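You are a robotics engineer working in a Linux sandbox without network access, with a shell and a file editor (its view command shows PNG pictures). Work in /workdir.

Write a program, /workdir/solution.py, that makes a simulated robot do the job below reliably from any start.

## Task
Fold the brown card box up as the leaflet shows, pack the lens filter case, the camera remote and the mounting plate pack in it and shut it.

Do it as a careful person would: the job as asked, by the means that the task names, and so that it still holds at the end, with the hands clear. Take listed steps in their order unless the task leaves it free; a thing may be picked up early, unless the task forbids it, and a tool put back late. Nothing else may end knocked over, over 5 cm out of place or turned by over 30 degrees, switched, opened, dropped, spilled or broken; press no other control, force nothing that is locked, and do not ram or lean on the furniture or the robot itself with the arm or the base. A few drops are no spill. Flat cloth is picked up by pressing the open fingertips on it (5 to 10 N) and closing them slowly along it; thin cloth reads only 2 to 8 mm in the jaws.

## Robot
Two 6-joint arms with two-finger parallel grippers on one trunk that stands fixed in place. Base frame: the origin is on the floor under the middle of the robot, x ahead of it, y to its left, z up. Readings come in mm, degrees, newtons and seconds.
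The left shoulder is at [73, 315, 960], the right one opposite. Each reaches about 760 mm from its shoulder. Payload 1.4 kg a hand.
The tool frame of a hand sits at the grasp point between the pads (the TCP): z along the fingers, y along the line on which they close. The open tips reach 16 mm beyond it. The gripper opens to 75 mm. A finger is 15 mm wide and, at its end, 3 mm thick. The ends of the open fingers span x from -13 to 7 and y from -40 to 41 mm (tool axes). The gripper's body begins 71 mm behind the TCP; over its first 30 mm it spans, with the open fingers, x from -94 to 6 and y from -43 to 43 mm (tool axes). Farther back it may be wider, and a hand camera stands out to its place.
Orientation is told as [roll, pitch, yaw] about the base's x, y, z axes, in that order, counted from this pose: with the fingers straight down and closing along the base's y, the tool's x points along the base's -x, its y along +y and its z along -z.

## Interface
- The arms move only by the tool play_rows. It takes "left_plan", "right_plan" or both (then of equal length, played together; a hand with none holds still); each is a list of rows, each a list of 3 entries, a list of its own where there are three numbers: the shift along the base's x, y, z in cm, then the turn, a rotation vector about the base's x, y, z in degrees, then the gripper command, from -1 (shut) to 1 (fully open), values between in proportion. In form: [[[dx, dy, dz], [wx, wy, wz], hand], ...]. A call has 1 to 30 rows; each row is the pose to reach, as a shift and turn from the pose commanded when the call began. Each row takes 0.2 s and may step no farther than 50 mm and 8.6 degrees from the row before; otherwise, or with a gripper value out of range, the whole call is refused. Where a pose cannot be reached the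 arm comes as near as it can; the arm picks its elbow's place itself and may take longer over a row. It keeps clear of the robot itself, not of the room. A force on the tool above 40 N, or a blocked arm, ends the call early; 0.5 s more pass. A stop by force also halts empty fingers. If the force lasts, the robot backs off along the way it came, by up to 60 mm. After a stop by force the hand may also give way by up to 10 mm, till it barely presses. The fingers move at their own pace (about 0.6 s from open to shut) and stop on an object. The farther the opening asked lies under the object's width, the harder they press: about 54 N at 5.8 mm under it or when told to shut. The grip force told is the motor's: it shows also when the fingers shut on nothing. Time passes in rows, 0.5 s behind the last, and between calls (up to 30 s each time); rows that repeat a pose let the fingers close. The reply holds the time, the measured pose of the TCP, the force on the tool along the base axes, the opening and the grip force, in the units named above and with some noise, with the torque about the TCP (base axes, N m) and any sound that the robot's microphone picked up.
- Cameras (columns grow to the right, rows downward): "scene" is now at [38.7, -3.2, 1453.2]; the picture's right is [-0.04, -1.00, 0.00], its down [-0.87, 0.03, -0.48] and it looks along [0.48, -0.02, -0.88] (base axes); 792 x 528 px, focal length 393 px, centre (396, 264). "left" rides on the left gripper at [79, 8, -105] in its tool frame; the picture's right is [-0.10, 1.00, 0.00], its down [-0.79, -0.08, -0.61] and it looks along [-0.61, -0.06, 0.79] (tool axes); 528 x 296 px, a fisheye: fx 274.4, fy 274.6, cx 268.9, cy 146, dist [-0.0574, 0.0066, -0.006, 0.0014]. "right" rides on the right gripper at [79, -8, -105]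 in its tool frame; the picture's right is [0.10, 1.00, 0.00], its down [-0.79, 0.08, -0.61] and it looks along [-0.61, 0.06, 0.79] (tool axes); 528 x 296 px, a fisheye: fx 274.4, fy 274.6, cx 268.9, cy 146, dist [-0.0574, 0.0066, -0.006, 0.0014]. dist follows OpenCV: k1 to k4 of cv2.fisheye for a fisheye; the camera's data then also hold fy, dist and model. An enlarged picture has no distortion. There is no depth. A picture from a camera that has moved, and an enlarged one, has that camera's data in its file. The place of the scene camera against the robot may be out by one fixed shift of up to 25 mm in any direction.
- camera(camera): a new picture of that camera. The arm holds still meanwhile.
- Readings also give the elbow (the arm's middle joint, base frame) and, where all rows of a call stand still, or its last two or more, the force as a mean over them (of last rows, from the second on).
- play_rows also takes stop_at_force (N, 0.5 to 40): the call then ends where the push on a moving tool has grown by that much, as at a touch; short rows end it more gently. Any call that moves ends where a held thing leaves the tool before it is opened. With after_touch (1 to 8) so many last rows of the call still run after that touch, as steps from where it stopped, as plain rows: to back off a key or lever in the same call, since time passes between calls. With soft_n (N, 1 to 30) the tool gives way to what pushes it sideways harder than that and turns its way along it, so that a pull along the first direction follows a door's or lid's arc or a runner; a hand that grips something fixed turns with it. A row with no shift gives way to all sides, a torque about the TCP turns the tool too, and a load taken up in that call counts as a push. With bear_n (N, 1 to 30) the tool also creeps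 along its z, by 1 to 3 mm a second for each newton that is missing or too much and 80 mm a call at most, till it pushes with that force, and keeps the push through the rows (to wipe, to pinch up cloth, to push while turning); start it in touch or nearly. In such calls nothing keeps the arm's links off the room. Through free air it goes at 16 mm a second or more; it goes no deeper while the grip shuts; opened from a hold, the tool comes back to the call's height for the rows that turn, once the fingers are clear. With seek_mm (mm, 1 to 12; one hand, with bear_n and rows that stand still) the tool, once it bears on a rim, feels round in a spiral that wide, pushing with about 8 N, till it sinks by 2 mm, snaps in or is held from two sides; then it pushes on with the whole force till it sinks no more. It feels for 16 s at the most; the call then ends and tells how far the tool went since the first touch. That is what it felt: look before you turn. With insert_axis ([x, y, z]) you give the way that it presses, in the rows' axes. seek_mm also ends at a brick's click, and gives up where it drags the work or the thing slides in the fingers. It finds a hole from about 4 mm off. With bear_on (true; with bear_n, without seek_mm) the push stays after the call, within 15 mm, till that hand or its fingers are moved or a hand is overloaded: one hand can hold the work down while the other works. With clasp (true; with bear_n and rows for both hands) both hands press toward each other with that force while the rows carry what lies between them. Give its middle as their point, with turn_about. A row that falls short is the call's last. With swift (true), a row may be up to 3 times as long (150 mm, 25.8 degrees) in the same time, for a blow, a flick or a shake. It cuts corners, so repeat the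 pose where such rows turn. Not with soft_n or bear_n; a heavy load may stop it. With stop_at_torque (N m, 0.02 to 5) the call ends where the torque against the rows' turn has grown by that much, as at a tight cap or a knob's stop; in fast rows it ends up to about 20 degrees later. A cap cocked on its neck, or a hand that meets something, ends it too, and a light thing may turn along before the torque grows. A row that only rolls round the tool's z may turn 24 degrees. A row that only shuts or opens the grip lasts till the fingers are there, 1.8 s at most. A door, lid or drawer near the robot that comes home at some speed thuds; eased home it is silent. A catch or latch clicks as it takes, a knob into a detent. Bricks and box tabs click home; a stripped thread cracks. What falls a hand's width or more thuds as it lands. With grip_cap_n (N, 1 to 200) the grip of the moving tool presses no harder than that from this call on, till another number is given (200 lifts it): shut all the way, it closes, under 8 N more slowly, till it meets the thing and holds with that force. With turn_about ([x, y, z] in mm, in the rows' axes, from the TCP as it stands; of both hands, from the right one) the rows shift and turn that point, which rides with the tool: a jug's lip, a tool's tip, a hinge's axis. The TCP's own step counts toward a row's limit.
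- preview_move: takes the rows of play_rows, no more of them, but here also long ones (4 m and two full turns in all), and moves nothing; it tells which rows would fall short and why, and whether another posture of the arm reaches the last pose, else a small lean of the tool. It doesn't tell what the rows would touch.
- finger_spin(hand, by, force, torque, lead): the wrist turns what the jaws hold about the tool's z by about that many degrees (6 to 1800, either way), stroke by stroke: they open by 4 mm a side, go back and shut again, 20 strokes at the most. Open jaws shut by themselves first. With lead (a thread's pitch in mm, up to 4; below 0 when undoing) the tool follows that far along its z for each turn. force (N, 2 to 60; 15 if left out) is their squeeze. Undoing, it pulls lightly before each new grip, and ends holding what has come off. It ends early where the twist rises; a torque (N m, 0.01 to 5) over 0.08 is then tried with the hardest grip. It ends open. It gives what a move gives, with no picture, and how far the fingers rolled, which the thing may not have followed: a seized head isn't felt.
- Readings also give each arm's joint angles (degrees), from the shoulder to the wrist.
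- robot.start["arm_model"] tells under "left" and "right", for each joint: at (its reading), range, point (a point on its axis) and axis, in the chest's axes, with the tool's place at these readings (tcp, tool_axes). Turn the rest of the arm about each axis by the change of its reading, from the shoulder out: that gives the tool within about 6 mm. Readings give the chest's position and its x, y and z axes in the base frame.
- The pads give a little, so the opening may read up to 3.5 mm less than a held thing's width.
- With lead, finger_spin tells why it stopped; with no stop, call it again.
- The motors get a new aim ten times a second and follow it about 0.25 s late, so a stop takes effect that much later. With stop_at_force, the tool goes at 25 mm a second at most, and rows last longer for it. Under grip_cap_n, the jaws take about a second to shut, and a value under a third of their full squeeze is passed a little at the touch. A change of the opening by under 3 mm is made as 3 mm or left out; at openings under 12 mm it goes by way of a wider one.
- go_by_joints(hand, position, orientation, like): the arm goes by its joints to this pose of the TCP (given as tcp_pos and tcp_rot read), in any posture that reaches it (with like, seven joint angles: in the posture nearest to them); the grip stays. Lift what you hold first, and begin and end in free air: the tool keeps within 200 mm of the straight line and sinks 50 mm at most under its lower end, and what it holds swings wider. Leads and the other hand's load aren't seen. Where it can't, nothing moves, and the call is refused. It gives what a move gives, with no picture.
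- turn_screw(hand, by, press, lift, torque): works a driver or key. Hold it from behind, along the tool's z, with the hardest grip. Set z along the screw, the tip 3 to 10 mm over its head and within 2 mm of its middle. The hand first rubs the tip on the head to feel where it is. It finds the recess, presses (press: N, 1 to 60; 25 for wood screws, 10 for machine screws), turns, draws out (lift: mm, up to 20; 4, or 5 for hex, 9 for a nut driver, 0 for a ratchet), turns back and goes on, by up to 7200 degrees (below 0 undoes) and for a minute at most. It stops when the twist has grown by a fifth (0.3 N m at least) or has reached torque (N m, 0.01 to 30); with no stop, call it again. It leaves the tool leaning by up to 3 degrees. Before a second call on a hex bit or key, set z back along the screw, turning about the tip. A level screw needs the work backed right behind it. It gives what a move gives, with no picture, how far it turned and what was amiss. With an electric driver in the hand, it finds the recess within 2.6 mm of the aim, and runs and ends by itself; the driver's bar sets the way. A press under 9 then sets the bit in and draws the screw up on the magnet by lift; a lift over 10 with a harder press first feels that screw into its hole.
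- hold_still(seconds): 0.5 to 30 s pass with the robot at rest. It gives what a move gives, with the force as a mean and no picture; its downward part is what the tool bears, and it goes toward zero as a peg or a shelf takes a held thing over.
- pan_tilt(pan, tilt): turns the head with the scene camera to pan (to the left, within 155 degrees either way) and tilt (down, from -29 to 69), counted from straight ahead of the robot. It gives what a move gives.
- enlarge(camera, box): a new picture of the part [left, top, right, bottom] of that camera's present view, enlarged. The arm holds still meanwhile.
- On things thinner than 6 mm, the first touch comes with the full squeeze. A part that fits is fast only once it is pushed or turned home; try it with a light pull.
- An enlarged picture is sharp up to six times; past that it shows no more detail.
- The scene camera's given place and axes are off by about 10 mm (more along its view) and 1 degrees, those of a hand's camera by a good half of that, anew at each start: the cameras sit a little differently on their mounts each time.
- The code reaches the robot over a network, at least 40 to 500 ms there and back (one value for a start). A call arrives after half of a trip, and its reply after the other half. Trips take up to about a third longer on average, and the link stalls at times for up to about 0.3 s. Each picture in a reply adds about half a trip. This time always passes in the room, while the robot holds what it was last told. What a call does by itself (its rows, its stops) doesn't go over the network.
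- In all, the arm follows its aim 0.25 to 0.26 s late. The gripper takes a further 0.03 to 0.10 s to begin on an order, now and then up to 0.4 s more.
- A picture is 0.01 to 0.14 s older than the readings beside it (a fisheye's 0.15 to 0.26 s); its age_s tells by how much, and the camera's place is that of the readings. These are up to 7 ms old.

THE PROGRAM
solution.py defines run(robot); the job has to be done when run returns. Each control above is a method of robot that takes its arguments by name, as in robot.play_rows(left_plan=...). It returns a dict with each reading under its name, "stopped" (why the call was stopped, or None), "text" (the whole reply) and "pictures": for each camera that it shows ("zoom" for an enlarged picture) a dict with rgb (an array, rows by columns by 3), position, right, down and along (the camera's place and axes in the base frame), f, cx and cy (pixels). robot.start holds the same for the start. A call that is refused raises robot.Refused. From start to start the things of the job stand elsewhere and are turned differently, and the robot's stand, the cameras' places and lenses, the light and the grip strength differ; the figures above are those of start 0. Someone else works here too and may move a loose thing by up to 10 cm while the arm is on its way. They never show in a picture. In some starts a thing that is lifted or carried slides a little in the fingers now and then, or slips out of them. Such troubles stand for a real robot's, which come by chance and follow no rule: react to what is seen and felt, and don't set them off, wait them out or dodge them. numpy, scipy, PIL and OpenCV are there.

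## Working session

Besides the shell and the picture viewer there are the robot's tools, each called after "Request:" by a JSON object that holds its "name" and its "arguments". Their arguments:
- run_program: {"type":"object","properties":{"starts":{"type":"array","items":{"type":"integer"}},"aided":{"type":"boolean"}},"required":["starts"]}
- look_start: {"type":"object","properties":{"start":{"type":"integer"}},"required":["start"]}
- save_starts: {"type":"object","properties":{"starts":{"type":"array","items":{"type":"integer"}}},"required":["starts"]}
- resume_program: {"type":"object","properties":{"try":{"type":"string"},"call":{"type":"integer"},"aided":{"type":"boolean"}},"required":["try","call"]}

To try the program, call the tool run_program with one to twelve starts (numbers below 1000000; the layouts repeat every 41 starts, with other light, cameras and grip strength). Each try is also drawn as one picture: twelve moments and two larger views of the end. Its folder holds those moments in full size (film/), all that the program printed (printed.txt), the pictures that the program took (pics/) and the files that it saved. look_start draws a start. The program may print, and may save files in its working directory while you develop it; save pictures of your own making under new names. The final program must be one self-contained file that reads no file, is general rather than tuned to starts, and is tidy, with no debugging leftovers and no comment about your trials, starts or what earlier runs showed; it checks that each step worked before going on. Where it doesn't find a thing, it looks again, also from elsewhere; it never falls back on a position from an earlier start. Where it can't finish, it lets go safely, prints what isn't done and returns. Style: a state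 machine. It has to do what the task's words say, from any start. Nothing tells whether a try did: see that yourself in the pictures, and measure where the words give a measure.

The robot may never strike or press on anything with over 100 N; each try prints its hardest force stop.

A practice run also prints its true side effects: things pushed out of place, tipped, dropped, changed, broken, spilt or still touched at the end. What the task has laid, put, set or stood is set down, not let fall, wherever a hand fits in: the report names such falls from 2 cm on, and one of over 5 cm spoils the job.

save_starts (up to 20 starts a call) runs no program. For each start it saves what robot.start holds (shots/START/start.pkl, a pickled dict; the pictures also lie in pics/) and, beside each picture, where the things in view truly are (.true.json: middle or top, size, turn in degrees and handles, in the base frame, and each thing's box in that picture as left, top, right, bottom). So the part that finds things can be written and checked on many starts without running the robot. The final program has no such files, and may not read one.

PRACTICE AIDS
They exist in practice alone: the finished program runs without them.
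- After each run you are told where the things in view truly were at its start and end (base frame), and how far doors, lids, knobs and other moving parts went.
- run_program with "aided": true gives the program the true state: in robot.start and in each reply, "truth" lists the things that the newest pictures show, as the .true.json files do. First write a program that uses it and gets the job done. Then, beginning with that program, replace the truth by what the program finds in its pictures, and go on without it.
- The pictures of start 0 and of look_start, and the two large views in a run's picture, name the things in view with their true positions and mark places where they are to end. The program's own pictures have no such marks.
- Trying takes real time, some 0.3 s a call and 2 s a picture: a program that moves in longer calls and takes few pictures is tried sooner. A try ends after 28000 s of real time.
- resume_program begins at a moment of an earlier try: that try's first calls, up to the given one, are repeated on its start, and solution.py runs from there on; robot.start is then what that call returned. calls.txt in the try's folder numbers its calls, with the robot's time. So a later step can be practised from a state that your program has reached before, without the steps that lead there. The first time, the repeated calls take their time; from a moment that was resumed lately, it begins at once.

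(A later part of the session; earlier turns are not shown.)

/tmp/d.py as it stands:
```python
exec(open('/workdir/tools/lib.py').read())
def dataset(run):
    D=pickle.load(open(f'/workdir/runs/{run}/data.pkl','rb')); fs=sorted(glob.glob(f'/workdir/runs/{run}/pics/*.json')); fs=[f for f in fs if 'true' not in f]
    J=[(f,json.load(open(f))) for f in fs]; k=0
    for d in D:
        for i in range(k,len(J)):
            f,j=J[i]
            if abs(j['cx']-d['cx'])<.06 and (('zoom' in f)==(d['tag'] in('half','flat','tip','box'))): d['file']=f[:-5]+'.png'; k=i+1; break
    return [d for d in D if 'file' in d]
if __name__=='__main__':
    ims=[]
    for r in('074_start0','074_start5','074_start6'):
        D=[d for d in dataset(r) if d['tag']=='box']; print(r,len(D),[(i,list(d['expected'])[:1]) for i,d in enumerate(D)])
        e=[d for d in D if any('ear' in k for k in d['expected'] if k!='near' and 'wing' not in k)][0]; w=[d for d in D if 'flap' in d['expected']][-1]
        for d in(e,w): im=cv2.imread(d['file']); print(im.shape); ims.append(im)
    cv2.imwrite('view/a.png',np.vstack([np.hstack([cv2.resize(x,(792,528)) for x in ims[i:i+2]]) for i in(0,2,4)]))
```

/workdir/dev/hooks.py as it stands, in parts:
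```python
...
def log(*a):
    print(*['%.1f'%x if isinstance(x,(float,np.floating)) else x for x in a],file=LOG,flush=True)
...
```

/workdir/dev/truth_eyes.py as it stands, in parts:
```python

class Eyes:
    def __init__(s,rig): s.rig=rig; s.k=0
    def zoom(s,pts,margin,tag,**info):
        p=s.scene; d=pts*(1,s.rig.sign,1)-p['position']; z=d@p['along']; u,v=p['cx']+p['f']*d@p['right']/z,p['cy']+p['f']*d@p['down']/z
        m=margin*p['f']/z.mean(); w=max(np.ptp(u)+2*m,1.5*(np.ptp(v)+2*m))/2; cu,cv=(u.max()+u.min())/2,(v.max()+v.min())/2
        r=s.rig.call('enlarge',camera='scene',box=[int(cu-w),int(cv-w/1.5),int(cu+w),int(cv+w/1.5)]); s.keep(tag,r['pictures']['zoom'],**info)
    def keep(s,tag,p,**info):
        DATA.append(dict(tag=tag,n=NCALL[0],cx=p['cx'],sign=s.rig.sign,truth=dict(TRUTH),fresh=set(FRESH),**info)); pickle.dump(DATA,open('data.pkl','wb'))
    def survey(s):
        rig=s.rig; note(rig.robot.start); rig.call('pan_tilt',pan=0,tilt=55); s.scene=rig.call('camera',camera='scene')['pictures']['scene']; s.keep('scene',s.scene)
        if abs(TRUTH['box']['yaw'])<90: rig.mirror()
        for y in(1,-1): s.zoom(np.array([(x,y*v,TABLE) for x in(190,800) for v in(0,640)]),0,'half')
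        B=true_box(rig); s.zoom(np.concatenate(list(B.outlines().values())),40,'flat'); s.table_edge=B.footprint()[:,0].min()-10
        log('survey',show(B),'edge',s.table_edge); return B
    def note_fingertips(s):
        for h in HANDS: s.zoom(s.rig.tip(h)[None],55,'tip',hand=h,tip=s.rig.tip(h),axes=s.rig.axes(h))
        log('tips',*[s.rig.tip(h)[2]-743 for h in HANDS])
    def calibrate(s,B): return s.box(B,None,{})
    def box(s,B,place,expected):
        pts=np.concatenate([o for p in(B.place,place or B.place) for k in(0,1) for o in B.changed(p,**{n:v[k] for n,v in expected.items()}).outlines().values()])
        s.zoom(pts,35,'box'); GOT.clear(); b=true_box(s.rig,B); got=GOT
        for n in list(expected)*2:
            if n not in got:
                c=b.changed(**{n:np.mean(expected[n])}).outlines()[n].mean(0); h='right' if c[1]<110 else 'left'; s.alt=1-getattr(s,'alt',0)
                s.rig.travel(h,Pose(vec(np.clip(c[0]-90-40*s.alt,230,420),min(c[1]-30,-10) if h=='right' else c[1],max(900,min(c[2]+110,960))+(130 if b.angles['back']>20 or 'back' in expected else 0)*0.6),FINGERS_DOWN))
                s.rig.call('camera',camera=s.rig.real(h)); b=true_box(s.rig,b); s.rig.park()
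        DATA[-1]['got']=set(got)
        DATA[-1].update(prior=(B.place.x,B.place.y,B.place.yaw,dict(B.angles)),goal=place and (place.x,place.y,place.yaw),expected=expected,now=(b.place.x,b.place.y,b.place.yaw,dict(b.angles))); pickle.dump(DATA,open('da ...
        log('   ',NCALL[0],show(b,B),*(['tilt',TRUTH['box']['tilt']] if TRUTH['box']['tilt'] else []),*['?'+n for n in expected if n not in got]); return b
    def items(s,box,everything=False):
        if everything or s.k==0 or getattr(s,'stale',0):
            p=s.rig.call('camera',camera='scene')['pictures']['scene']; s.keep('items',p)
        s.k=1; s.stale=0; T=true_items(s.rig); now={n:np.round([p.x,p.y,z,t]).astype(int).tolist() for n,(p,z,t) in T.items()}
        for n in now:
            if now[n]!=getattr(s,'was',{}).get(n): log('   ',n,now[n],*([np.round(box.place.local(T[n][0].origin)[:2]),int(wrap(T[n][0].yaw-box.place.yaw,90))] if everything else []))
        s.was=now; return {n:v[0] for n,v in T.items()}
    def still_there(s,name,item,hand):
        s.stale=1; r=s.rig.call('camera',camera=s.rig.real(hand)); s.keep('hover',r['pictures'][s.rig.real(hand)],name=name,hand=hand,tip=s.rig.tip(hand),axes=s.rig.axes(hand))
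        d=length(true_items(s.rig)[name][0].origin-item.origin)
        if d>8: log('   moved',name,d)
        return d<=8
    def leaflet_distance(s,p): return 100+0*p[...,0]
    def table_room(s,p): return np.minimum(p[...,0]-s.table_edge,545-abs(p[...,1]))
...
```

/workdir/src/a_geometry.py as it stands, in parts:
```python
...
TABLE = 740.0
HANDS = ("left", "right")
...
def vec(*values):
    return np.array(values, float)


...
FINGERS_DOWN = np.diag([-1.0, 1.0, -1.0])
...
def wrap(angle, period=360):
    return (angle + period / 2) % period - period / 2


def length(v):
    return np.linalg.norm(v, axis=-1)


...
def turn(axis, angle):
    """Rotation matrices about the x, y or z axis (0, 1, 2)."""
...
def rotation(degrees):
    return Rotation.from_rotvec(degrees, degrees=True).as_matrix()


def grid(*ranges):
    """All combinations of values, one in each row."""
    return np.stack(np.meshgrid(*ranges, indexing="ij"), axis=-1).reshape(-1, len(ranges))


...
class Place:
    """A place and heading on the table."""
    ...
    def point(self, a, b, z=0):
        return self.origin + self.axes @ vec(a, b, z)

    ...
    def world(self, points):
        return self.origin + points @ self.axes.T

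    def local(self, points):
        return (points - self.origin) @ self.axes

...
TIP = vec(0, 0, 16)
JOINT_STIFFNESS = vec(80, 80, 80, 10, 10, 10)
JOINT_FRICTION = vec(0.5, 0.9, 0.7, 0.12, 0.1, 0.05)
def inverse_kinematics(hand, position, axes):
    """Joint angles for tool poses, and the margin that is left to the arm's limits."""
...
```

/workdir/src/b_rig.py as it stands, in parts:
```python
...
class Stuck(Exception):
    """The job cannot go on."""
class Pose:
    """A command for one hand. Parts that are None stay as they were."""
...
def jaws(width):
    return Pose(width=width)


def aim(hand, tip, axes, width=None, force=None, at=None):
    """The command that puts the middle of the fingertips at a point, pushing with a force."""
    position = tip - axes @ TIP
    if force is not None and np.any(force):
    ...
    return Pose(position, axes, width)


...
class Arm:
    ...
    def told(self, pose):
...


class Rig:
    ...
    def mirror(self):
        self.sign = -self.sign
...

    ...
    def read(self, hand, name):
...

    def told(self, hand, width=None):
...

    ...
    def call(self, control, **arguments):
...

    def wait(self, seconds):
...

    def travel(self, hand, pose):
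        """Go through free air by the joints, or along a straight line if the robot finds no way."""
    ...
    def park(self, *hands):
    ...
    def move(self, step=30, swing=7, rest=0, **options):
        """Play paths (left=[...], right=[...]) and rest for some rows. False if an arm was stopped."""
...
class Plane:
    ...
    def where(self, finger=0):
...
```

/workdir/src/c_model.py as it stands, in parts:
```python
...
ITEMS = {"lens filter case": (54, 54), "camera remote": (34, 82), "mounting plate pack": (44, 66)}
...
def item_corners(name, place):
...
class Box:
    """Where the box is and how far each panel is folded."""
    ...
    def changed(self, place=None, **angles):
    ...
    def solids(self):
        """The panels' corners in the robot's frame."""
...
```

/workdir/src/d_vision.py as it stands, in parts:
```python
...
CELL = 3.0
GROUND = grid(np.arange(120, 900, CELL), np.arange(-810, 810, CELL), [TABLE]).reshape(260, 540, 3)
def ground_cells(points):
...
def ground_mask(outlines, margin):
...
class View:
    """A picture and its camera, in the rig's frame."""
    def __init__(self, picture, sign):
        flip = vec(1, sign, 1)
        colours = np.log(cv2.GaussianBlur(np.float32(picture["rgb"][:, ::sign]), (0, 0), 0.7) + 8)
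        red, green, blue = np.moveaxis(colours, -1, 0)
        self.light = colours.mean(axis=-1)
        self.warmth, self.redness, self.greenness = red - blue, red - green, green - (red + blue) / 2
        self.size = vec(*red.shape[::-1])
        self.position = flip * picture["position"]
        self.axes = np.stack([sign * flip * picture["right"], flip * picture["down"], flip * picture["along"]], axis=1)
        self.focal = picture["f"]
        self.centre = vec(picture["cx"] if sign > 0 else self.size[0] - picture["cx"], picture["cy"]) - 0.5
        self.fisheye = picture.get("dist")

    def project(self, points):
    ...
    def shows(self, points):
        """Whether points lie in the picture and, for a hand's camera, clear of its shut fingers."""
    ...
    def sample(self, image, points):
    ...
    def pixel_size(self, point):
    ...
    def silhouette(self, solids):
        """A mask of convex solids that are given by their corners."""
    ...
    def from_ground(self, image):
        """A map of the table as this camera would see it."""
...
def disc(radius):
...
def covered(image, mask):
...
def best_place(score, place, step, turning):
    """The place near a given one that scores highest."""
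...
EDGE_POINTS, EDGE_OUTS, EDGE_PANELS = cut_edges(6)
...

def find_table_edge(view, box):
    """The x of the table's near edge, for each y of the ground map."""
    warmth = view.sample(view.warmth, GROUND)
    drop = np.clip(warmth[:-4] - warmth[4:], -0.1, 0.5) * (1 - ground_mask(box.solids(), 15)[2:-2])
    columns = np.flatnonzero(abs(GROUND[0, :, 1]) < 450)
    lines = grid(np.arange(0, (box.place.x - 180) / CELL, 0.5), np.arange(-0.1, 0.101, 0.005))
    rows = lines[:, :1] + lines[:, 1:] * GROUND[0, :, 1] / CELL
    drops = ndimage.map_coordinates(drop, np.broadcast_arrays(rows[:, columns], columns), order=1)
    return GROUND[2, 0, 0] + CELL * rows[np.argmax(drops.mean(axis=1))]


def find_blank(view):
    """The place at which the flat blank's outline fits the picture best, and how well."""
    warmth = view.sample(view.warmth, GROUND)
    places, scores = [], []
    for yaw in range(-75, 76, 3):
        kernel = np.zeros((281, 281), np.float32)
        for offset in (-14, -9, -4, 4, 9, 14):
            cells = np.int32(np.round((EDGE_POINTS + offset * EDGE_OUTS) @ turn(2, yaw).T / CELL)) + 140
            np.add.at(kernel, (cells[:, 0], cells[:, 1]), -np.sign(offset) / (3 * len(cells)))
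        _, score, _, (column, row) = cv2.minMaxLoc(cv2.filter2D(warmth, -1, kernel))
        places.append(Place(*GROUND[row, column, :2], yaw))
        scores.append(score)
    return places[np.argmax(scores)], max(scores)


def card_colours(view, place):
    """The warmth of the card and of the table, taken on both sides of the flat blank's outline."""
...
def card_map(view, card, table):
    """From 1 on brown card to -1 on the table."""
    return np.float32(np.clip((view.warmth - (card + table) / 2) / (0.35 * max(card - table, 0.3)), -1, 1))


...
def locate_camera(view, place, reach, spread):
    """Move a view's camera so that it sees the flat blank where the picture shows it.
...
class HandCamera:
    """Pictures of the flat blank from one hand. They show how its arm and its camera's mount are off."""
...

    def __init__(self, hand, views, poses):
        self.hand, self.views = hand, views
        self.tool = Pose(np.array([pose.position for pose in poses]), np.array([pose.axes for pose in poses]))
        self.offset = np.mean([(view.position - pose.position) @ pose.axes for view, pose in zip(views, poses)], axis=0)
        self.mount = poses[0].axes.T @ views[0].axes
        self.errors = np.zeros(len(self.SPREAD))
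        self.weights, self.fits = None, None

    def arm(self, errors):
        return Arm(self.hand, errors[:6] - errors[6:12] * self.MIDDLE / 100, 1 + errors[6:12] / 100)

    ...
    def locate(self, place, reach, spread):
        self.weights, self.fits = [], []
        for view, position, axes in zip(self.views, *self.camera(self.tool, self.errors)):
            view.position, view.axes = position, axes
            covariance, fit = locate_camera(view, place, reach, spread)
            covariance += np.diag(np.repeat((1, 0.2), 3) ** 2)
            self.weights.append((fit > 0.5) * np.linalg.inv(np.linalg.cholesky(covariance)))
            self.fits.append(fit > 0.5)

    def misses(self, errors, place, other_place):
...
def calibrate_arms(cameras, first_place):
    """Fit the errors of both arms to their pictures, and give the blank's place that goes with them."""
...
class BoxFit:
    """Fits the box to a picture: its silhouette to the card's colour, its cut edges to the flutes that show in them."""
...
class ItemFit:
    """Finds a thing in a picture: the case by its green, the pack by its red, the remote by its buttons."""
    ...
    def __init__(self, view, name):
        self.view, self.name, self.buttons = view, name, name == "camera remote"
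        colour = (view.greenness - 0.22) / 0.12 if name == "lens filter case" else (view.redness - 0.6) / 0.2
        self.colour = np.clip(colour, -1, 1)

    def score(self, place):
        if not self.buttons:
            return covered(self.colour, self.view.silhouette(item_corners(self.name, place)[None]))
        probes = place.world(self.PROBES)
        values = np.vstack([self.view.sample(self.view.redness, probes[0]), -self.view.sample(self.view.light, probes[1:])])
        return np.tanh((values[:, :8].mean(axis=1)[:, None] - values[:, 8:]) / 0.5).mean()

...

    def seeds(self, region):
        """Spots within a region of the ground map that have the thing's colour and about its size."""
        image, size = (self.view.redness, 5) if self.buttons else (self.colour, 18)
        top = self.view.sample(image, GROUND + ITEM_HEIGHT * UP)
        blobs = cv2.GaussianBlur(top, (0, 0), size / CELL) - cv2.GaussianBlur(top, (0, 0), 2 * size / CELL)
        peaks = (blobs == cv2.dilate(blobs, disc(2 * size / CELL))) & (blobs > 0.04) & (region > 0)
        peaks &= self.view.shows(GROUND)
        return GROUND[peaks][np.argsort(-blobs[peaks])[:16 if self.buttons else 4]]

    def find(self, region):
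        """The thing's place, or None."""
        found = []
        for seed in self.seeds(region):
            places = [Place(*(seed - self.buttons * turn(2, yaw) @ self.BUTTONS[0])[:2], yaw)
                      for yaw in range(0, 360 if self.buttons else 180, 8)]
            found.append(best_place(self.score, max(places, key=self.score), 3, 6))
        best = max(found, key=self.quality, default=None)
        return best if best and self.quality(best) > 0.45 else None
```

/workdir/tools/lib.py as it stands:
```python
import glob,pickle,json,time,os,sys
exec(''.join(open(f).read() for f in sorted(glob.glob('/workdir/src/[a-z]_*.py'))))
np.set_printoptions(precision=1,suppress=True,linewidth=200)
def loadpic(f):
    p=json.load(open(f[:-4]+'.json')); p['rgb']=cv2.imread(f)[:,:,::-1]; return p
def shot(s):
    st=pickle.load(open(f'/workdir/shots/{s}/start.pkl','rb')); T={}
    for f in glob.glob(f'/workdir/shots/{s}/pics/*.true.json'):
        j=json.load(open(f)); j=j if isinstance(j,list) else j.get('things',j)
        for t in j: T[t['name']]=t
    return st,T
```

View /workdir/view/a.png

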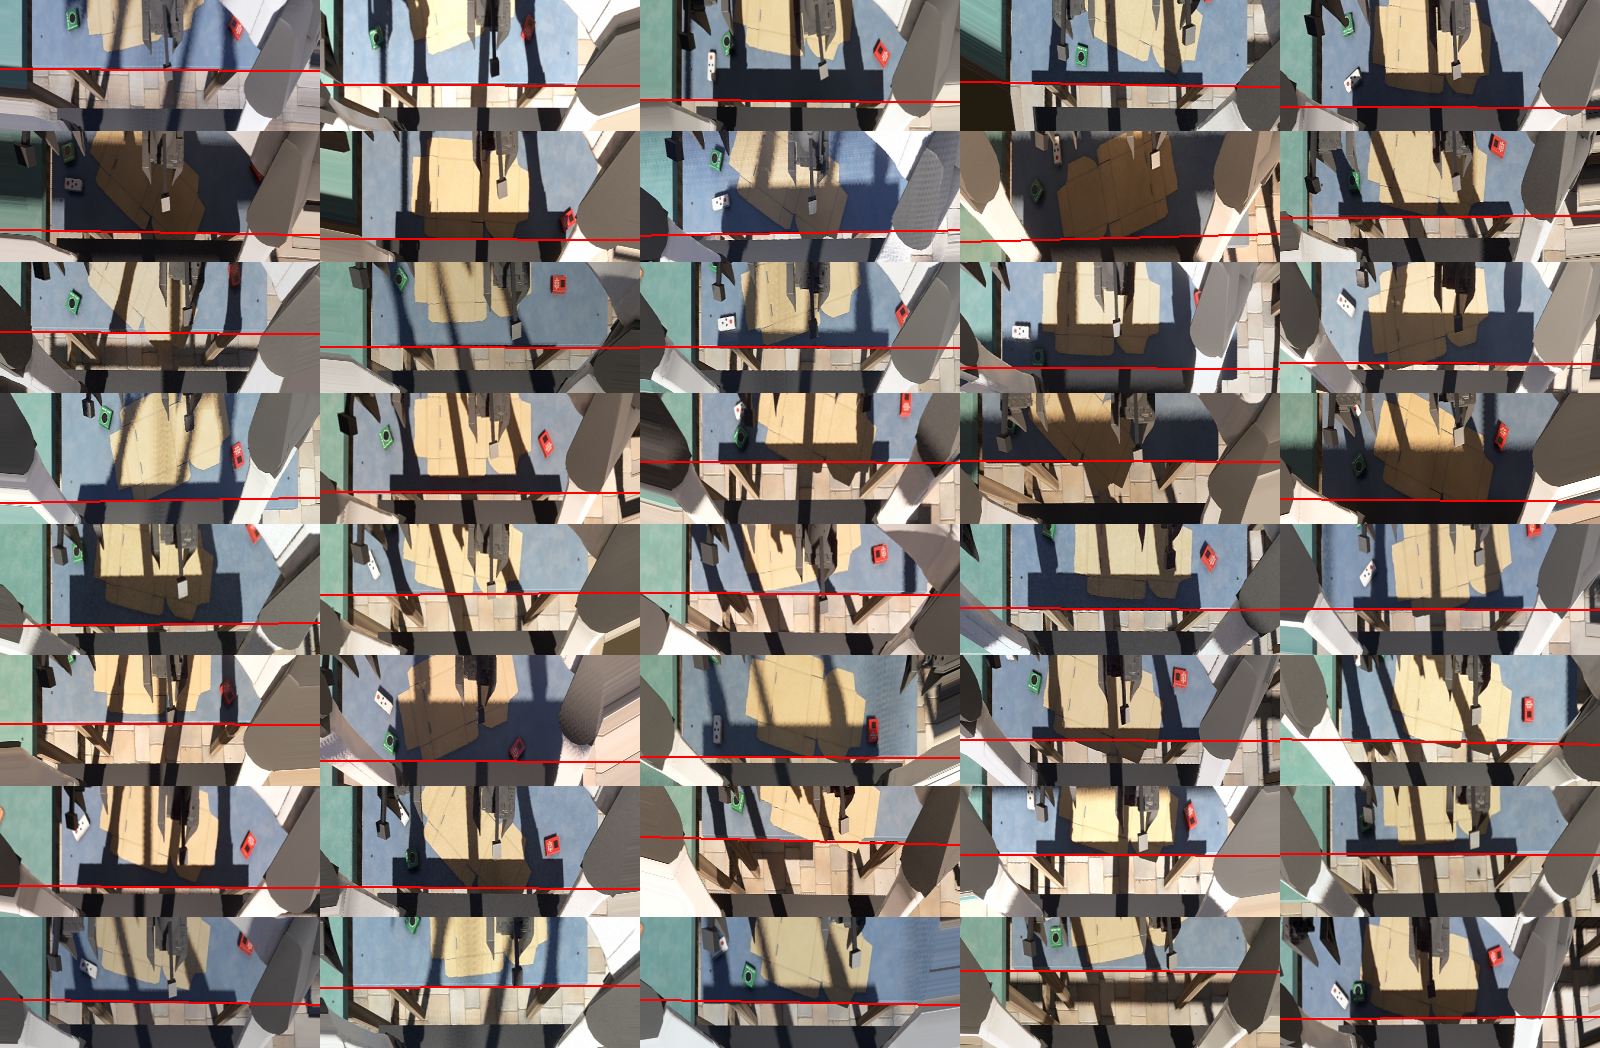

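```bash
cd /workdir && python3 - <<'E'
s=open('src/d_vision.py').read()
a=s.index('def find_table_edge'); b=s.index('def find_blank')
s=s[:a]+'''def find_table_edge(view, box):
    """The x at which the floor gives way to the table."""
    warmth = view.sample(view.warmth, GROUND)
    drop = np.clip(warmth[:-4] - warmth[4:], -0.1, 0.5) * (1 - ground_mask(box.solids(), 15)[2:-2])
    x = GROUND[2:-2, 0, 0]
    return x[np.argmax(drop[:, abs(GROUND[0, :, 1]) < 450].mean(axis=1) * (x < box.place.x - 50))]


'''+s[b:]
a=s.index('    def __init__(self, hand, views, poses):'); b=s.index('    def arm(self, errors):')
s=s[:a]+'''    def __init__(self, hand, view, told):
        self.hand, self.lens = hand, view
        self.offset, self.mount = (view.position - told.position) @ told.axes, told.axes.T @ view.axes
        self.errors = np.zeros(len(self.SPREAD))
        self.views, self.poses, self.weights = [], [], []

    def viewpoints(self, box, count):
        """Poses above the blank that show much of its outline and differ widely in their joint angles."""
        random, outline = np.random.default_rng(0), box.place.world(EDGE_POINTS)
        poses, joints = [], []
        for a, b, z, yaw, tilt_x, tilt_y in random.uniform((-150, -380, 75, 0, -30, -30), (130, 230, 110, 360, 30, 30), (2500, 6)):
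            axes = rotation(vec(tilt_x, tilt_y, 0)) @ turn(2, yaw) @ FINGERS_DOWN
            tip = box.place.point(a, b, z)
            pose, body = aim(self.hand, tip, axes, 0), tip + HAND_BODY @ axes.T
            angles, margin = inverse_kinematics(self.hand, pose.position, axes)
            if margin > 10 and tip[0] > 290 and (body > (230, -np.inf, TABLE + 90)).all() and body[:, 0].max() < box.place.x + 170:
                self.lens.position, self.lens.axes = self.camera(pose, self.errors)
                if (self.lens.shows(outline) & (length(outline - self.lens.position) < 380)).sum() > 70:
                    poses.append(pose)
                    joints.append(angles * (2, 2, 1, 1, 1.5, 0.5))
        chosen, joints = [0], np.array(joints)
        while len(chosen) < min(count, len(poses)):
            chosen.append(np.argmax(length(joints[:, None] - joints[chosen]).min(axis=1)))
        return [poses[index] for index in sorted(chosen, key=lambda index: joints[index, 5])]

    def all_poses(self):
        return Pose(np.array([pose.position for pose in self.poses]), np.array([pose.axes for pose in self.poses]))

'''+s[b:]
s=s.replace("self.camera(self.tool, ","self.camera(self.all_poses(), ").replace("self.weights, self.fits = [], []","self.weights = []").replace("            self.fits.append(fit > 0.5)\n","")
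a=s.index('    def score(self, place):\n        if not self.buttons'); b=s.index('    def seeds(')
s=s[:a]+'''    def marks(self, place):
        """How well each of the remote's buttons stands out from the ring around it."""
        probes = place.world(self.PROBES)
        values = np.vstack([self.view.sample(self.view.redness, probes[0]), -self.view.sample(self.view.light, probes[1:])])
        return np.tanh((values[:, :8].mean(axis=1)[:, None] - values[:, 8:]) / 0.5)

    def mask(self, place):
        return self.view.silhouette(item_corners(self.name, place)[None])

    def score(self, place):
        return self.marks(place).mean() if self.buttons else covered(self.colour, self.mask(place))

    def quality(self, place):
        if self.buttons:
            return np.sort(self.marks(place), axis=1)[:, 1:4].mean(axis=1).min()
        mask, pixel = self.mask(place), self.view.pixel_size(place.origin)
        around = cv2.dilate(mask, disc(10 / pixel)) - cv2.dilate(mask, disc(4 / pixel))
        return (self.colour[mask > 0] > 0).mean() - 2 * (self.colour[around > 0] > 0).mean() if around.any() else 0

'''+s[b:]
s=s.replace("self.quality(best) > 0.45","self.quality(best) > 0.3")
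s+='''

class Eyes:
    """All that the job knows of the table comes from here."""

    def __init__(self, rig):
        self.rig = rig
        self.head, self.cameras = None, {}
        self.colours, self.background, self.room, self.table_edge = None, None, None, None

    def picture(self, camera):
        real = camera if camera == "scene" else self.rig.real(camera)
        return self.rig.call("camera", camera=real)["pictures"][real]

    def from_head(self, picture):
        view = View(picture, self.rig.sign)
        view.position, view.axes = self.head.position, self.head.axes
        return view

    def from_hand(self, hand):
        view, camera = View(self.picture(hand), self.rig.sign), self.cameras[hand]
        view.position, view.axes = camera.camera(self.rig.told(hand), camera.errors)
        return view

    def enlarged(self, points, margin):
        pixels, size = self.head.project(points) + 0.5, self.head.size
        if self.rig.sign < 0:
            pixels[:, 0] = size[0] - pixels[:, 0]
        needed = np.ptp(pixels, axis=0) + 2 * margin / self.head.pixel_size(points.mean(axis=0))
        half = size * np.clip((needed / size).max(), 1 / 6, 1) / 2
        middle = np.clip((pixels.min(axis=0) + pixels.max(axis=0)) / 2, half, size - half)
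        box = [round(value) for value in (*(middle - half), *(middle + half))]
        return self.from_head(self.rig.call("enlarge", camera="scene", box=box)["pictures"]["zoom"])

    def blank(self):
        """Find the flat blank, and mirror the rig if its front wall points to the right."""
        for pan, tilt in ((0, 55), (0, 62), (15, 48), (-15, 48)):
            self.rig.call("pan_tilt", pan=pan, tilt=tilt)
            picture = self.picture("scene")
            places, scores = zip(*(find_blank(View(picture, sign * self.rig.sign)) for sign in (1, -1)))
            if scores[1] > scores[0]:
                self.rig.mirror()
            self.head, box = View(picture, self.rig.sign), Box(places[np.argmax(scores)])
            if self.align_head(box, 24) > 0.5:
                return box
        raise Stuck("the flat blank is not to be seen")

    def align_head(self, box, reach):
        view = self.enlarged(box.corners(), 40)
        fit = locate_camera(view, box.place, reach, (25, 1.5))[1]
        self.head.position, self.head.axes = view.position, view.axes
        self.colours = card_colours(view, box.place)
        return fit

    def survey(self):
        """Find the blank, and measure the arms and all cameras against it while it lies still."""
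        for _ in range(3):
            box = self.blank()
            for hand in HANDS:
                camera = self.cameras[hand] = HandCamera(hand, View(self.picture(hand), self.rig.sign), self.rig.told(hand))
                self.rig.move(**{hand: [jaws(0)]})
                for pose in camera.viewpoints(box, 18):
                    self.rig.travel(hand, pose)
                    self.rig.wait(0.5)
                    camera.views.append(View(self.picture(hand), self.rig.sign))
                    camera.poses.append(self.rig.told(hand))
                self.rig.park()
            former = self.head.project(box.corners())
            if self.align_head(box, 8) < 0.5 or length(self.head.project(box.corners()) - former).max() > 1.5:
                continue
            place = calibrate_arms(self.cameras.values(), box.place)
            if min(np.any(camera.weights, axis=(1, 2)).sum() for camera in self.cameras.values()) >= 8:
                self.rig.arms = {hand: camera.arm(camera.errors) for hand, camera in self.cameras.items()}
                self.head.position = place.world(box.place.local(self.head.position))
                self.head.axes = place.axes @ box.place.axes.T @ self.head.axes
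                self.map_table(Box(place))
                return Box(place)
        raise Stuck("the arms cannot be measured against the blank")

    def map_table(self, box):
        """Note what the table looks like without the blank and the things, and where it has room."""
        view = self.from_head(self.picture("scene"))
        self.table_edge = find_table_edge(view, box)
        items = [item_corners(name, item) for name, item in self.items().items()]
        taken, beyond_edge = ground_mask([*box.solids(), *items], 20) > 0, GROUND[..., 0] < self.table_edge + 6
        card = cv2.dilate(view.sample(card_map(view, *self.colours), GROUND), disc(1))
        self.background = np.float32(np.where(beyond_edge, 1, np.where(taken, -1, card)))
        warmth = view.sample(view.warmth, GROUND)
        table = ~taken & ~beyond_edge & (GROUND[..., 0] < box.place.x + 150) & (abs(GROUND[..., 1]) < 450)
        strange = (warmth > np.percentile(warmth[table], 90) + 0.12) | (view.sample(view.greenness, GROUND) > 0.15)
        strange = cv2.morphologyEx(np.uint8(strange & ~taken | beyond_edge), cv2.MORPH_OPEN, disc(2))
        self.room = CELL * ndimage.distance_transform_edt(strange == 0)

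    def room_at(self, points):
        """How far points lie from the table's edges and from whatever stands on it for good."""
        return ndimage.map_coordinates(self.room, np.moveaxis(ground_cells(points), -1, 0), order=1)

    def box(self, former, goal, expected):
        """The box as it is now. It may have gone to a goal, and some of its angles may have changed within ranges."""
        places = [former.place] + ([goal] if goal else [])
        for margin in (35, 150, 300):
            limits = [former.changed(place, **{name: ends[end] for name, ends in expected.items()})
                      for place in places for end in (0, 1)]
            view = self.enlarged(np.concatenate([box.corners() for box in limits]), margin)
            card, background = card_map(view, *self.colours), view.from_ground(self.background)
            card = (1 - background) / 2 * (card - (1 + background) / 2) * (view.redness < 0.7)
            fit = BoxFit(view, card, former)
            box = fit.fit(places, expected)
            if fit.quality(box) > 0.5 and view.shows(box.corners()).all():
                return box
            places = places + [box.place]
        raise Stuck("the box is not to be seen as expected")

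    def table_views(self):
        """Ever closer views of the whole table, the last ones from the hands."""
        yield self.from_head(self.picture("scene"))
        for y in (300, -300):
            yield self.enlarged(grid((200, 800), (y - 340, y + 340), [TABLE]), 0)
        for hand, side in zip(HANDS, (1, -1)):
            for y in (480, 250, 20):
                self.rig.travel(hand, Pose(vec(330, side * y, 1030), FINGERS_DOWN))
                self.rig.move(**{hand: [jaws(0)]}, rest=2)
                view = self.from_hand(hand)
                self.rig.park()
                yield view

    def items(self):
        """The places of the three things."""
        found, region = {}, np.uint8(GROUND[..., 0] > self.table_edge)
        for view in self.table_views():
            found |= {name: ItemFit(view, name).find(region) for name in ITEMS if not found.get(name)}
            if all(found.values()):
                return found
        raise Stuck(f"the {next(name for name in ITEMS if not found[name])} is not to be seen")

    def item(self, name, near, hand=None):
        """A close look for one thing, from the head or from a hand. None if it is not there."""
        corners = item_corners(name, near)
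        view = self.from_hand(hand) if hand else self.enlarged(corners, 40)
        return ItemFit(view, name).find(ground_mask([corners], 20))
'''
open('src/d_vision.py','w').write(s)
g=open('src/a_geometry.py').read()
g=g.replace('JOINT_STIFFNESS =','HAND_BODY = grid((100, 6, -94), (-43, 43), [-87])\nJOINT_STIFFNESS =',1); open('src/a_geometry.py','w').write(g)
E
cat > /tmp/t4.py <<'E'
exec(open('/tmp/d.py').read().split("if __name__")[0])
SHORT={'near':'n','far':'f','near front ear':'nf','far front ear':'ff','far back ear':'fb','near back ear':'nb','front':'c1','top':'c2','inner':'c3','near wing':'nw','far wing':'fw','flap':'fl','back':'c4','lid':'c5'}
def mk(t): return Box(Place(*t[:3]),t[3])
class R: pass
def setup(run):
    D=dataset(run); sg=D[2]['sign']; E=Eyes(R()); E.rig.sign=sg; f=[d for d in D if d['tag']=='flat'][0]; t=f['truth']['box']
    P=Place(t['centre'][0],t['centre'][1]*sg,wrap(t['yaw']+180) if sg>0 else -wrap(t['yaw'])); V=View(loadpic(f['file']),sg); locate_camera(V,P,30,(25,1.5))
    sc=loadpic(D[0]['file']); E.head=View(sc,sg); E.head.position,E.head.axes=V.position,V.axes; E.colours=card_colours(V,P); E.picture=lambda c:sc
    E.table_views=lambda:[E.from_head(loadpic(d['file'])) for d in D[:3]]; E.map_table(Box(P)); return D,E
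if __name__=='__main__':
  for run in sys.argv[1:]:
    D,E=setup(run); print(run,'edge',E.table_edge); t=time.time(); last=None; cnt=0
    for i,d in enumerate([d for d in D if d['tag']=='box'][:33]):
        E.enlarged=lambda p,m:E.from_head(loadpic(d['file'])); prior=mk(d['prior']); T=mk(d['now']); cnt+=1
        Q=[]; q0=BoxFit.quality; BoxFit.quality=lambda s,b:(Q.append((q0(s,b),b)),1)[1]
        try: E.box(prior,d['goal'] and Place(*d['goal']),d['expected'])
        except Stuck: pass
        BoxFit.quality=q0; q,b=Q[0]; e=T.place.local(b.place.origin)[:2]; ey=wrap(b.place.yaw-T.place.yaw)
        bad=' '.join('%s %.0f/%.0f%s'%(s,b.angles[n],T.angles[n],'' if n in d['got'] else '?') for n,s in SHORT.items() if abs(b.angles[n]-T.angles[n])>3.5 or n in d['expected'] and 'ear' not in n[4:])
        print(' ',i,'q%.2f'%q,*(['POS',e,round(ey,1)] if length(e)>2 or abs(ey)>1 else []),bad,end=';')
    print('\n',(time.time()-t)/cnt)
E
python3 /tmp/t4.py 074_start0 074_start5 & python3 /tmp/t4.py 074_start6 074_start8 > /tmp/o2; wait; cat /tmp/o2
```

```text
074_start0 edge 414.0
  0 q0.55 ;  1 q0.56 ;  2 q0.57 n 10/10;  3 q0.57 n 19/18;  4 q0.40 n 80/79;  5 q0.44 f 12/12;  6 q0.42 f 22/21;  7 q0.34 POS [-9.4 -0.6] 0.9 n 88/78 f 67/80 nf 3/-1 c1 13/0;  8 q0.41 n 80/80 f 80/80;  9 q0.41 c3 9/10;  10 q0.42 c3 18/17;  11 q0.47 c1 44/42 c3 40/43;  12 q0.45 ;  13 q0.45 nf 82/90 c2 83/89 c3 97/91;  14 q0.64 ;  15 q0.65 nw 12/13;  16 q0.64 nw 20/21;  17 q0.65 ;  18 q0.45 nw 78/78;  19 q0.46 nw 93/94;  20 q0.45 fw 16/13;  21 q0.45 fw 80/81;  22 q0.45 fw 90/91;  23 q0.47 ;  24 q0.49 fl 6/13;  25 q0.48 fl 9/13;  26 q0.47 fl 15/22;  27 q0.49 fl 82/80;  28 q0.47 ;  29 q0.54 c4 32/34 c5 14/10;  30 q0.55 ;  31 q0.55 ;  32 q0.55 ;
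 0.386589967843258
074_start6 edge 279.0
  0 q0.20 POS [-1.  2.] -0.0 ;  1 q0.07 POS [-50.  10.] -41.2 nf 10/0;  2 q0.15 POS [-0.9  2. ] -0.1 ;  3 q0.14 ;  4 q0.14 f 10/7;  5 q0.12 f 26/18;  6 q0.07 POS [-4.7 -1. ] 26.0 f 56/80 nw 26/0;  7 q0.06 POS [-8.   2.6] 19.1 f 80/74 nw 26/0;  8 q0.13 n 10/12;  9 q0.13 n 20/20;  10 q0.07 POS [12.6  4.2] 4.1 n 54/79 f 85/74 nw 26/0;  11 q0.28 f 80/81;  12 q0.32 n 80/79 f 80/82;  13 q0.29 c3 3/11;  14 q0.29 c3 21/18;  15 q0.32 c1 46/45 c3 46/46;  16 q0.39 c3 97/93;  17 q0.39 ;  18 q0.43 nw 8/9;  19 q0.45 nw 18/19;  20 q0.48 nw 23/21;  21 q0.51 nw 82/80;  22 q0.54 nw 93/93;  23 q0.53 fw 18/15;  24 q0.55 fw 78/79;  25 q0.57 fw 91/91;  26 q0.52 fl 8/12;  27 q0.53 ;  28 q0.54 fl 24/22;  29 q0.58 fl 82/81;  30 q0.50 ;  31 q0.46 fl 68/81 c4 29/35 c5 20/11;  32 q0.47 ;
 0.539260163451686
074_start8 edge 300.0
  0 q0.41 ;  1 q0.41 ;  2 q0.28 ;  3 q0.28 ;  4 q0.30 f 0/0;  5 q0.30 f 8/7;  6 q0.25 f 19/18;  7 q0.18 POS [-8.4  0.1] 1.0 n 20/0 f 2/80 nf 11/0 fw 4/0?;  8 q0.24 ;  9 q0.24 n 8/8;  10 q0.24 n 18/19;  11 q0.28 n 80/79;  12 q0.35 n 78/79 f 81/80 nb 90/86;  13 q0.35 c3 8/11;  14 q0.35 c3 14/18;  15 q0.40 c1 40/42 c3 48/45;  16 q0.40 c2 83/89 c3 97/90;  17 q0.31 ;  18 q0.31 ff 80/90? nw 0/0;  19 q0.33 nw 0/0;  20 q0.38 ff 80/90? nw 0/0;  21 q0.32 ;  22 q0.36 ff 81/90? nw 0/0;  23 q0.32 ff 80/90?;  24 q0.32 nw 0/0;  25 q0.31 ff 80/90?;  26 q0.32 ff 80/90? nw 0/0;  27 q0.36 nf 82/90 ff 81/90? nw 0/0;  28 q0.32 ;  29 q0.35 nw 0/0;  30 q0.36 nw 0/0;
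 0.3476984731612667Traceback (most recent call last):
  File "/tmp/t4.py", line 12, in <module>
    D,E=setup(run); print(run,'edge',E.table_edge); t=time.time(); last=None; cnt=0
        ~~~~~^^^^^
  File "/tmp/t4.py", line 9, in setup
    E.table_views=lambda:[E.from_head(loadpic(d['file'])) for d in D[:3]]; E.map_table(Box(P)); return D,E
                                                                           ~~~~~~~~~~~^^^^^^^^
  File "<string>", line 1060, in map_table
  File "<string>", line 1110, in items
Stuck: the lens filter case is not to be seen
```

```bash
cd /workdir && ls runs/074_start0/pics | head -12; sed -i "s/fs=\[f for f in fs if 'true' not in f\]/fs=[f for f in fs if 'true' not in f and '\/000_' not in f]/" /tmp/d.py; python3 /tmp/t4.py 074_start0 074_start5 & python3 /tmp/t4.py 074_start6 074_start8 > /tmp/o2; wait; cat /tmp/o2
```

```text
000_left.json
000_left.png
000_right.json
000_right.png
000_scene.json
000_scene.png
004_scene.json
004_scene.png
005_zoom.json
005_zoom.png
006_zoom.json
006_zoom.png
074_start0 edge 300.0
  0 q0.83 ;  1 q0.82 ;  2 q0.81 n 10/10;  3 q0.82 n 18/18;  4 q0.70 n 79/79;  5 q0.70 f 12/12;  6 q0.67 f 22/21;  7 q0.72 f 80/80;  8 q0.70 n 80/80 f 81/80;  9 q0.69 c3 10/10;  10 q0.70 c3 18/17;  11 q0.76 c1 45/42 c3 40/43;  12 q0.77 ;  13 q0.81 c2 83/89 c3 97/91;  14 q0.84 ;  15 q0.86 nw 14/13;  16 q0.86 nw 21/21;  17 q0.86 ;  18 q0.83 nw 78/78;  19 q0.84 nw 93/94;  20 q0.77 fw 14/13;  21 q0.80 fw 81/81;  22 q0.80 fw 90/91;  23 q0.88 ;  24 q0.87 fl 8/13;  25 q0.88 ;  26 q0.88 fl 20/22;  27 q0.88 fl 82/80;  28 q0.85 ;  29 q0.86 c4 32/34 c5 14/10;  30 q0.88 ;  31 q0.87 ;  32 q0.87 ;
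 0.3850983200651227
074_start6 edge 180.0
  0 q0.55 ;  1 q0.57 ;  2 q0.60 ;  3 q0.60 ;  4 q0.55 f 6/7;  5 q0.54 f 24/18;  6 q0.54 f 78/80;  7 q0.54 ;  8 q0.47 n 6/12 nf 5/0;  9 q0.45 n 15/20;  10 q0.50 n 78/79;  11 q0.59 f 78/81;  12 q0.60 n 82/79 f 80/82;  13 q0.55 c3 9/11;  14 q0.55 c3 20/18;  15 q0.56 c1 46/45 c3 47/46;  16 q0.58 c3 97/93;  17 q0.62 ;  18 q0.64 nw 8/9;  19 q0.69 nw 20/19;  20 q0.71 nw 22/21;  21 q0.69 nw 82/80;  22 q0.77 nw 93/93;  23 q0.75 fw 18/15;  24 q0.78 fw 77/79;  25 q0.78 fw 90/91;  26 q0.76 fl 8/12;  27 q0.75 ;  28 q0.79 fl 22/22;  29 q0.81 fl 82/81;  30 q0.79 ;  31 q0.74 c4 32/35 c5 15/11;  32 q0.67 ;
 0.48871450713186554
074_start8 edge 186.0
  0 q0.74 ;  1 q0.74 ;  2 q0.82 ;  3 q0.79 ;  4 q0.83 f 0/0;  5 q0.80 f 6/7;  6 q0.76 f 18/18;  7 q0.74 f 80/80;  8 q0.72 ;  9 q0.68 POS [-2.3 -0.3] 0.2 n 13/8;  10 q0.69 n 20/19;  11 q0.63 n 76/79;  12 q0.72 n 80/79 f 80/80 nb 90/86;  13 q0.72 c3 9/11;  14 q0.72 c3 16/18;  15 q0.73 c1 40/42 c3 48/45;  16 q0.70 c2 83/89 c3 97/90;  17 q0.66 f 115/89?;  18 q0.66 f 115/89? nw 0/0;  19 q0.65 f 115/89? nw 0/0;  20 q0.66 f 115/89? nw 0/0;  21 q0.65 f 115/89?;  22 q0.64 f 115/89? nw 0/0;  23 q0.65 f 115/89? nf 94/90;  24 q0.64 f 115/89? nw 0/0;  25 q0.65 f 115/89?;  26 q0.65 f 115/89? nw 0/0;  27 q0.66 f 115/89? nw 0/0;  28 q0.65 f 115/89?;  29 q0.67 f 115/89? nw 0/0;  30 q0.66 f 115/89? nw 0/0;
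 0.33452310100678473Traceback (most recent call last):
  File "/tmp/t4.py", line 12, in <module>
    D,E=setup(run); print(run,'edge',E.table_edge); t=time.time(); last=None; cnt=0
        ~~~~~^^^^^
  File "/tmp/t4.py", line 9, in setup
    E.table_views=lambda:[E.from_head(loadpic(d['file'])) for d in D[:3]]; E.map_table(Box(P)); return D,E
                                                                           ~~~~~~~~~~~^^^^^^^^
  File "<string>", line 1060, in map_table
  File "<string>", line 1110, in items
Stuck: the lens filter case is not to be seen
```

```bash
cd /workdir && cat > /tmp/t5.py <<'E'
exec(open('/tmp/t4.py').read().split("\nif __name__")[0])
ims=[]
for run,i in (('074_start6',8),('074_start8',17)):
    D,E=setup(run); d=[d for d in D if d['tag']=='box'][i]; V=E.from_head(loadpic(d['file'])); card,bg=card_map(V,*E.colours),V.from_ground(E.background); c=(1-bg)/2*(card-(1+bg)/2)
    im=cv2.imread(d['file'])[:,::E.rig.sign].copy(); m=V.silhouette(mk(d['now']).solids()); e=cv2.dilate(m,disc(1))>m
    g=np.repeat(np.uint8(np.clip(128+c*120,0,255))[...,None],3,-1); g[e]=(0,0,255); ims.append(np.hstack([im,g])); print(E.colours)
D=dataset('074_start5'); 
for d in D[:3]:
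    V=View(loadpic(d['file']),1); F=ItemFit(V,'lens filter case'); t=d['truth']['lens filter case']; P=Place(*t['centre'][:2],t['yaw']); P=best_place(F.score,P,8,5)
    if V.shows(P.origin[None])[0]: print(np.round(np.percentile(V.greenness[F.mask(P)>0],[10,30,50,70,90]),2).tolist(),F.quality(P))
cv2.imwrite('view/a.png',np.vstack(ims))
E
python3 /tmp/t5.py
```

```text
(np.float32(0.464818), np.float32(-0.08026538))
(np.float32(0.60795885), np.float32(-0.10237235))
[0.01, 0.08, 0.14, 0.18, 0.22] 0.09688195991091314
[0.0, 0.07, 0.19, 0.21, 0.26] 0.22078280044101434
```

View /workdir/view/a.png

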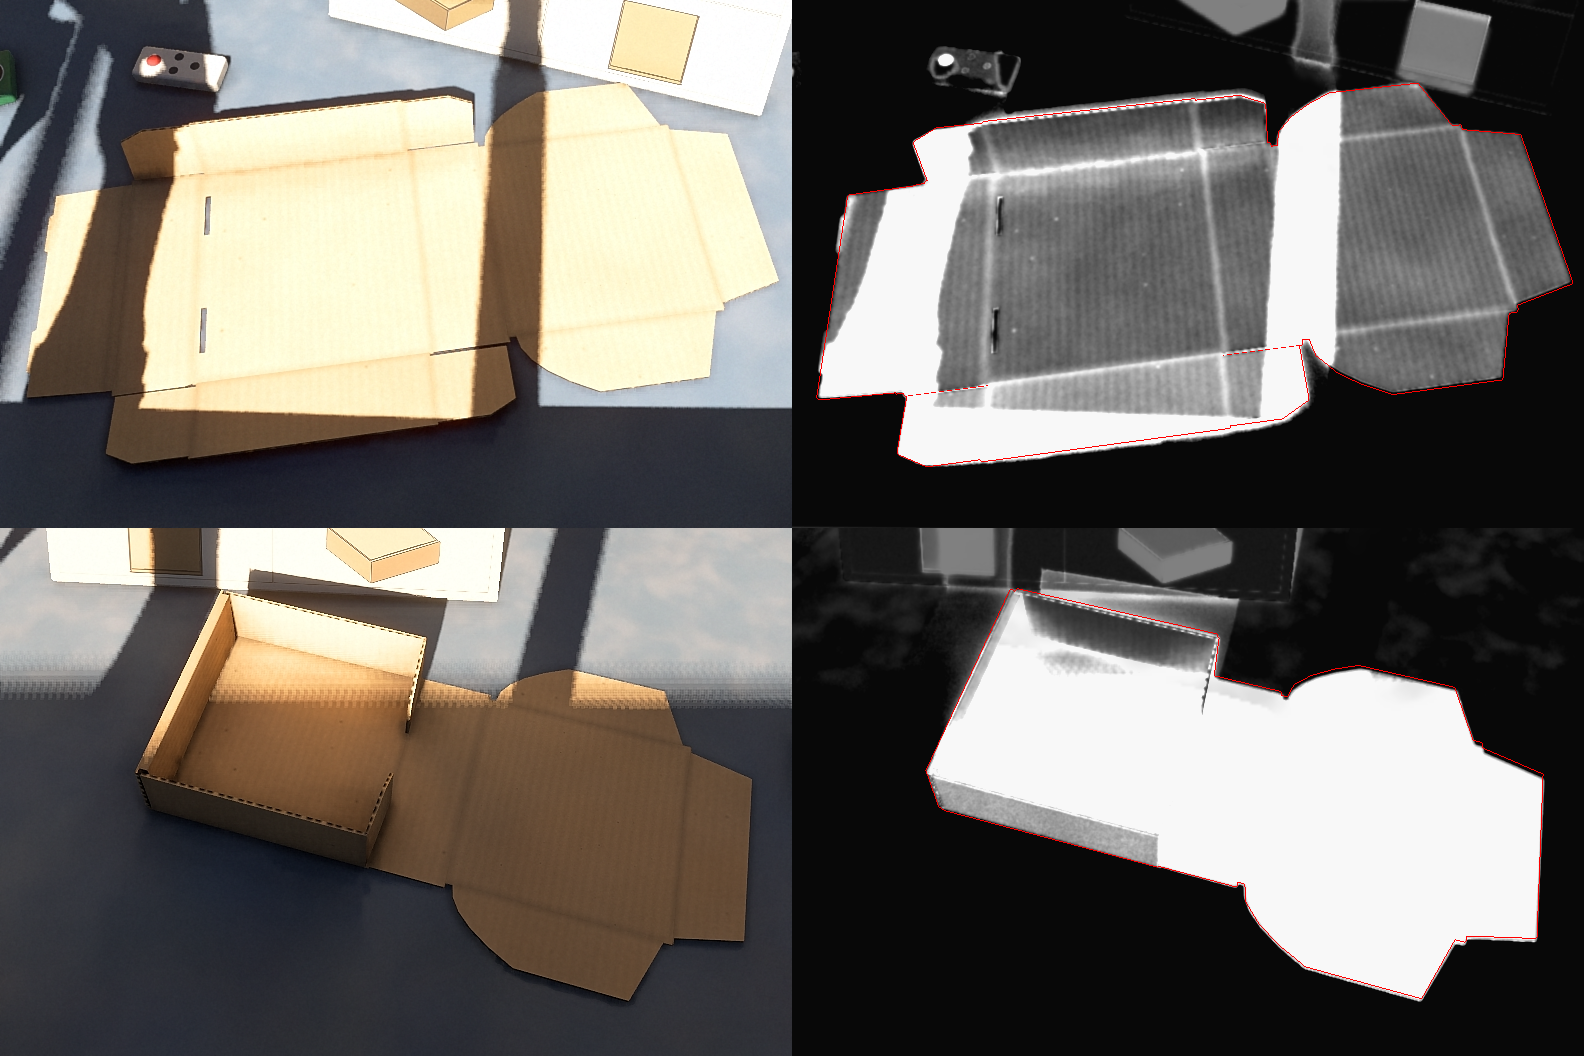

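```bash
cd /workdir && python3 - <<'E'
s=open('src/d_vision.py').read()
a=s.index('        colours = np.log('); b=s.index('        self.size = ')
s=s[:a]+'''        smooth = cv2.GaussianBlur(np.float32(picture["rgb"][:, ::sign]), (0, 0), 0.7)
        red, green, blue = np.moveaxis(np.log(smooth + 8), -1, 0)
        self.light, self.redness, self.greenness = (red + green + blue) / 3, red - green, green - np.maximum(red, blue)
        self.warmth = red - blue + np.log((285 - smooth[..., 2]) / (285 - smooth[..., 0]))
'''+s[b:]
s=s.replace("(view.greenness - 0.22) / 0.12","(view.greenness - 0.05) / 0.06").replace("GROUND) > 0.15)","GROUND) > 0.05)")
s=s.replace("(0.35 * max(card - table, 0.3))","(0.25 * max(card - table, 0.5))")
open('src/d_vision.py','w').write(s)
E
cat > /tmp/t6.py <<'E'
exec(open('/workdir/tools/lib.py').read())
ims=[]
for s in range(40):
    st,T=shot(s); p=st['pictures']['scene']; b=T['brown card box']; P=Place(*b['centre'][:2],b['yaw']+180); V=View(p,1)
    c,fit=locate_camera(V,P,40,(25,1.5)); o=[]
    for n,m in(('lens filter case',V.greenness),('mounting plate pack',V.redness)):
        t=T[n]; mk=V.silhouette(item_corners(n,Place(*t['centre'][:2],t['yaw']))[None]); o.append(np.percentile(m[mk>0],65) if mk.any() else 0)
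    cc=card_colours(V,P); print(s,'%.2f g%.2f r%.2f c%.2f t%.2f'%(fit,*o,*cc),end=' | ' if s%4<3 else '\n')
    ims.append(cv2.resize(np.uint8(128+127*V.sample(card_map(V,*cc),GROUND))[220::-1,::-1],(320,131),interpolation=cv2.INTER_AREA))
cv2.imwrite('view/a.png',np.vstack([np.hstack(ims[i:i+5]) for i in range(0,40,5)]))
E
python3 /tmp/t6.py
```

```text
0 0.50 g0.16 r0.77 c0.65 t-0.56 | 1 0.55 g0.16 r0.73 c0.72 t-0.38 | 2 0.64 g0.23 r0.94 c1.02 t-0.28 | 3 0.58 g0.29 r0.84 c0.98 t-0.43
4 0.79 g0.23 r0.01 c0.52 t-0.36 | 5 0.62 g0.12 r0.52 c0.60 t-0.23 | 6 0.72 g-0.02 r0.92 c0.84 t-0.14 | 7 0.61 g0.18 r-0.02 c0.28 t-0.63
8 0.72 g0.15 r0.16 c0.80 t-0.06 | 9 0.74 g0.15 r0.94 c1.00 t-0.29 | 10 0.58 g0.25 r0.62 c0.64 t-0.13 | 11 0.65 g0.27 r0.92 c0.84 t-0.33
12 0.49 g-0.03 r0.82 c0.92 t-0.45 | 13 0.79 g0.02 r0.07 c0.59 t-0.35 | 14 0.64 g0.14 r0.01 c0.58 t-0.34 | 15 0.64 g0.27 r0.83 c0.71 t-0.50
16 0.67 g0.26 r0.97 c1.51 t-0.03 | 17 0.10 g-0.19 r0.26 c0.99 t0.54 | 18 0.46 g-0.03 r0.06 c0.72 t-0.03 | 19 0.61 g0.16 r1.04 c0.67 t-0.18
20 0.75 g0.23 r0.62 c0.52 t-0.34 | 21 0.49 g0.11 r0.22 c1.46 t-0.08 | 22 0.29 g-0.16 r0.91 c1.25 t0.01 | 23 0.73 g0.15 r0.82 c0.74 t-0.49
24 0.51 g-0.02 r0.96 c1.11 t-0.52 | 25 0.60 g0.16 r0.79 c1.64 t-0.14 | 26 0.62 g0.22 r0.77 c0.53 t-0.38 | 27 0.51 g0.10 r1.01 c1.35 t-0.25
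28 0.48 g0.26 r0.86 c0.51 t-0.33 | 29 0.41 g0.26 r0.89 c1.23 t-0.17 | 30 0.43 g-0.13 r0.99 c1.22 t-0.21 | 31 0.55 g0.08 r1.02 c0.67 t-0.36
32 0.59 g0.33 r0.16 c1.58 t-0.05 | 33 0.62 g-0.05 r0.85 c0.54 t-0.26 | 34 0.65 g0.08 r-0.01 c0.80 t-0.17 | 35 0.63 g-0.02 r0.81 c0.65 t-0.45
36 0.63 g0.25 r0.62 c1.19 t-0.49 | 37 0.13 g0.25 r-0.15 c0.69 t-0.04 | 38 0.67 g0.31 r0.88 c1.07 t-0.21 | 39 0.62 g0.15 r0.93 c0.57 t-0.29
```

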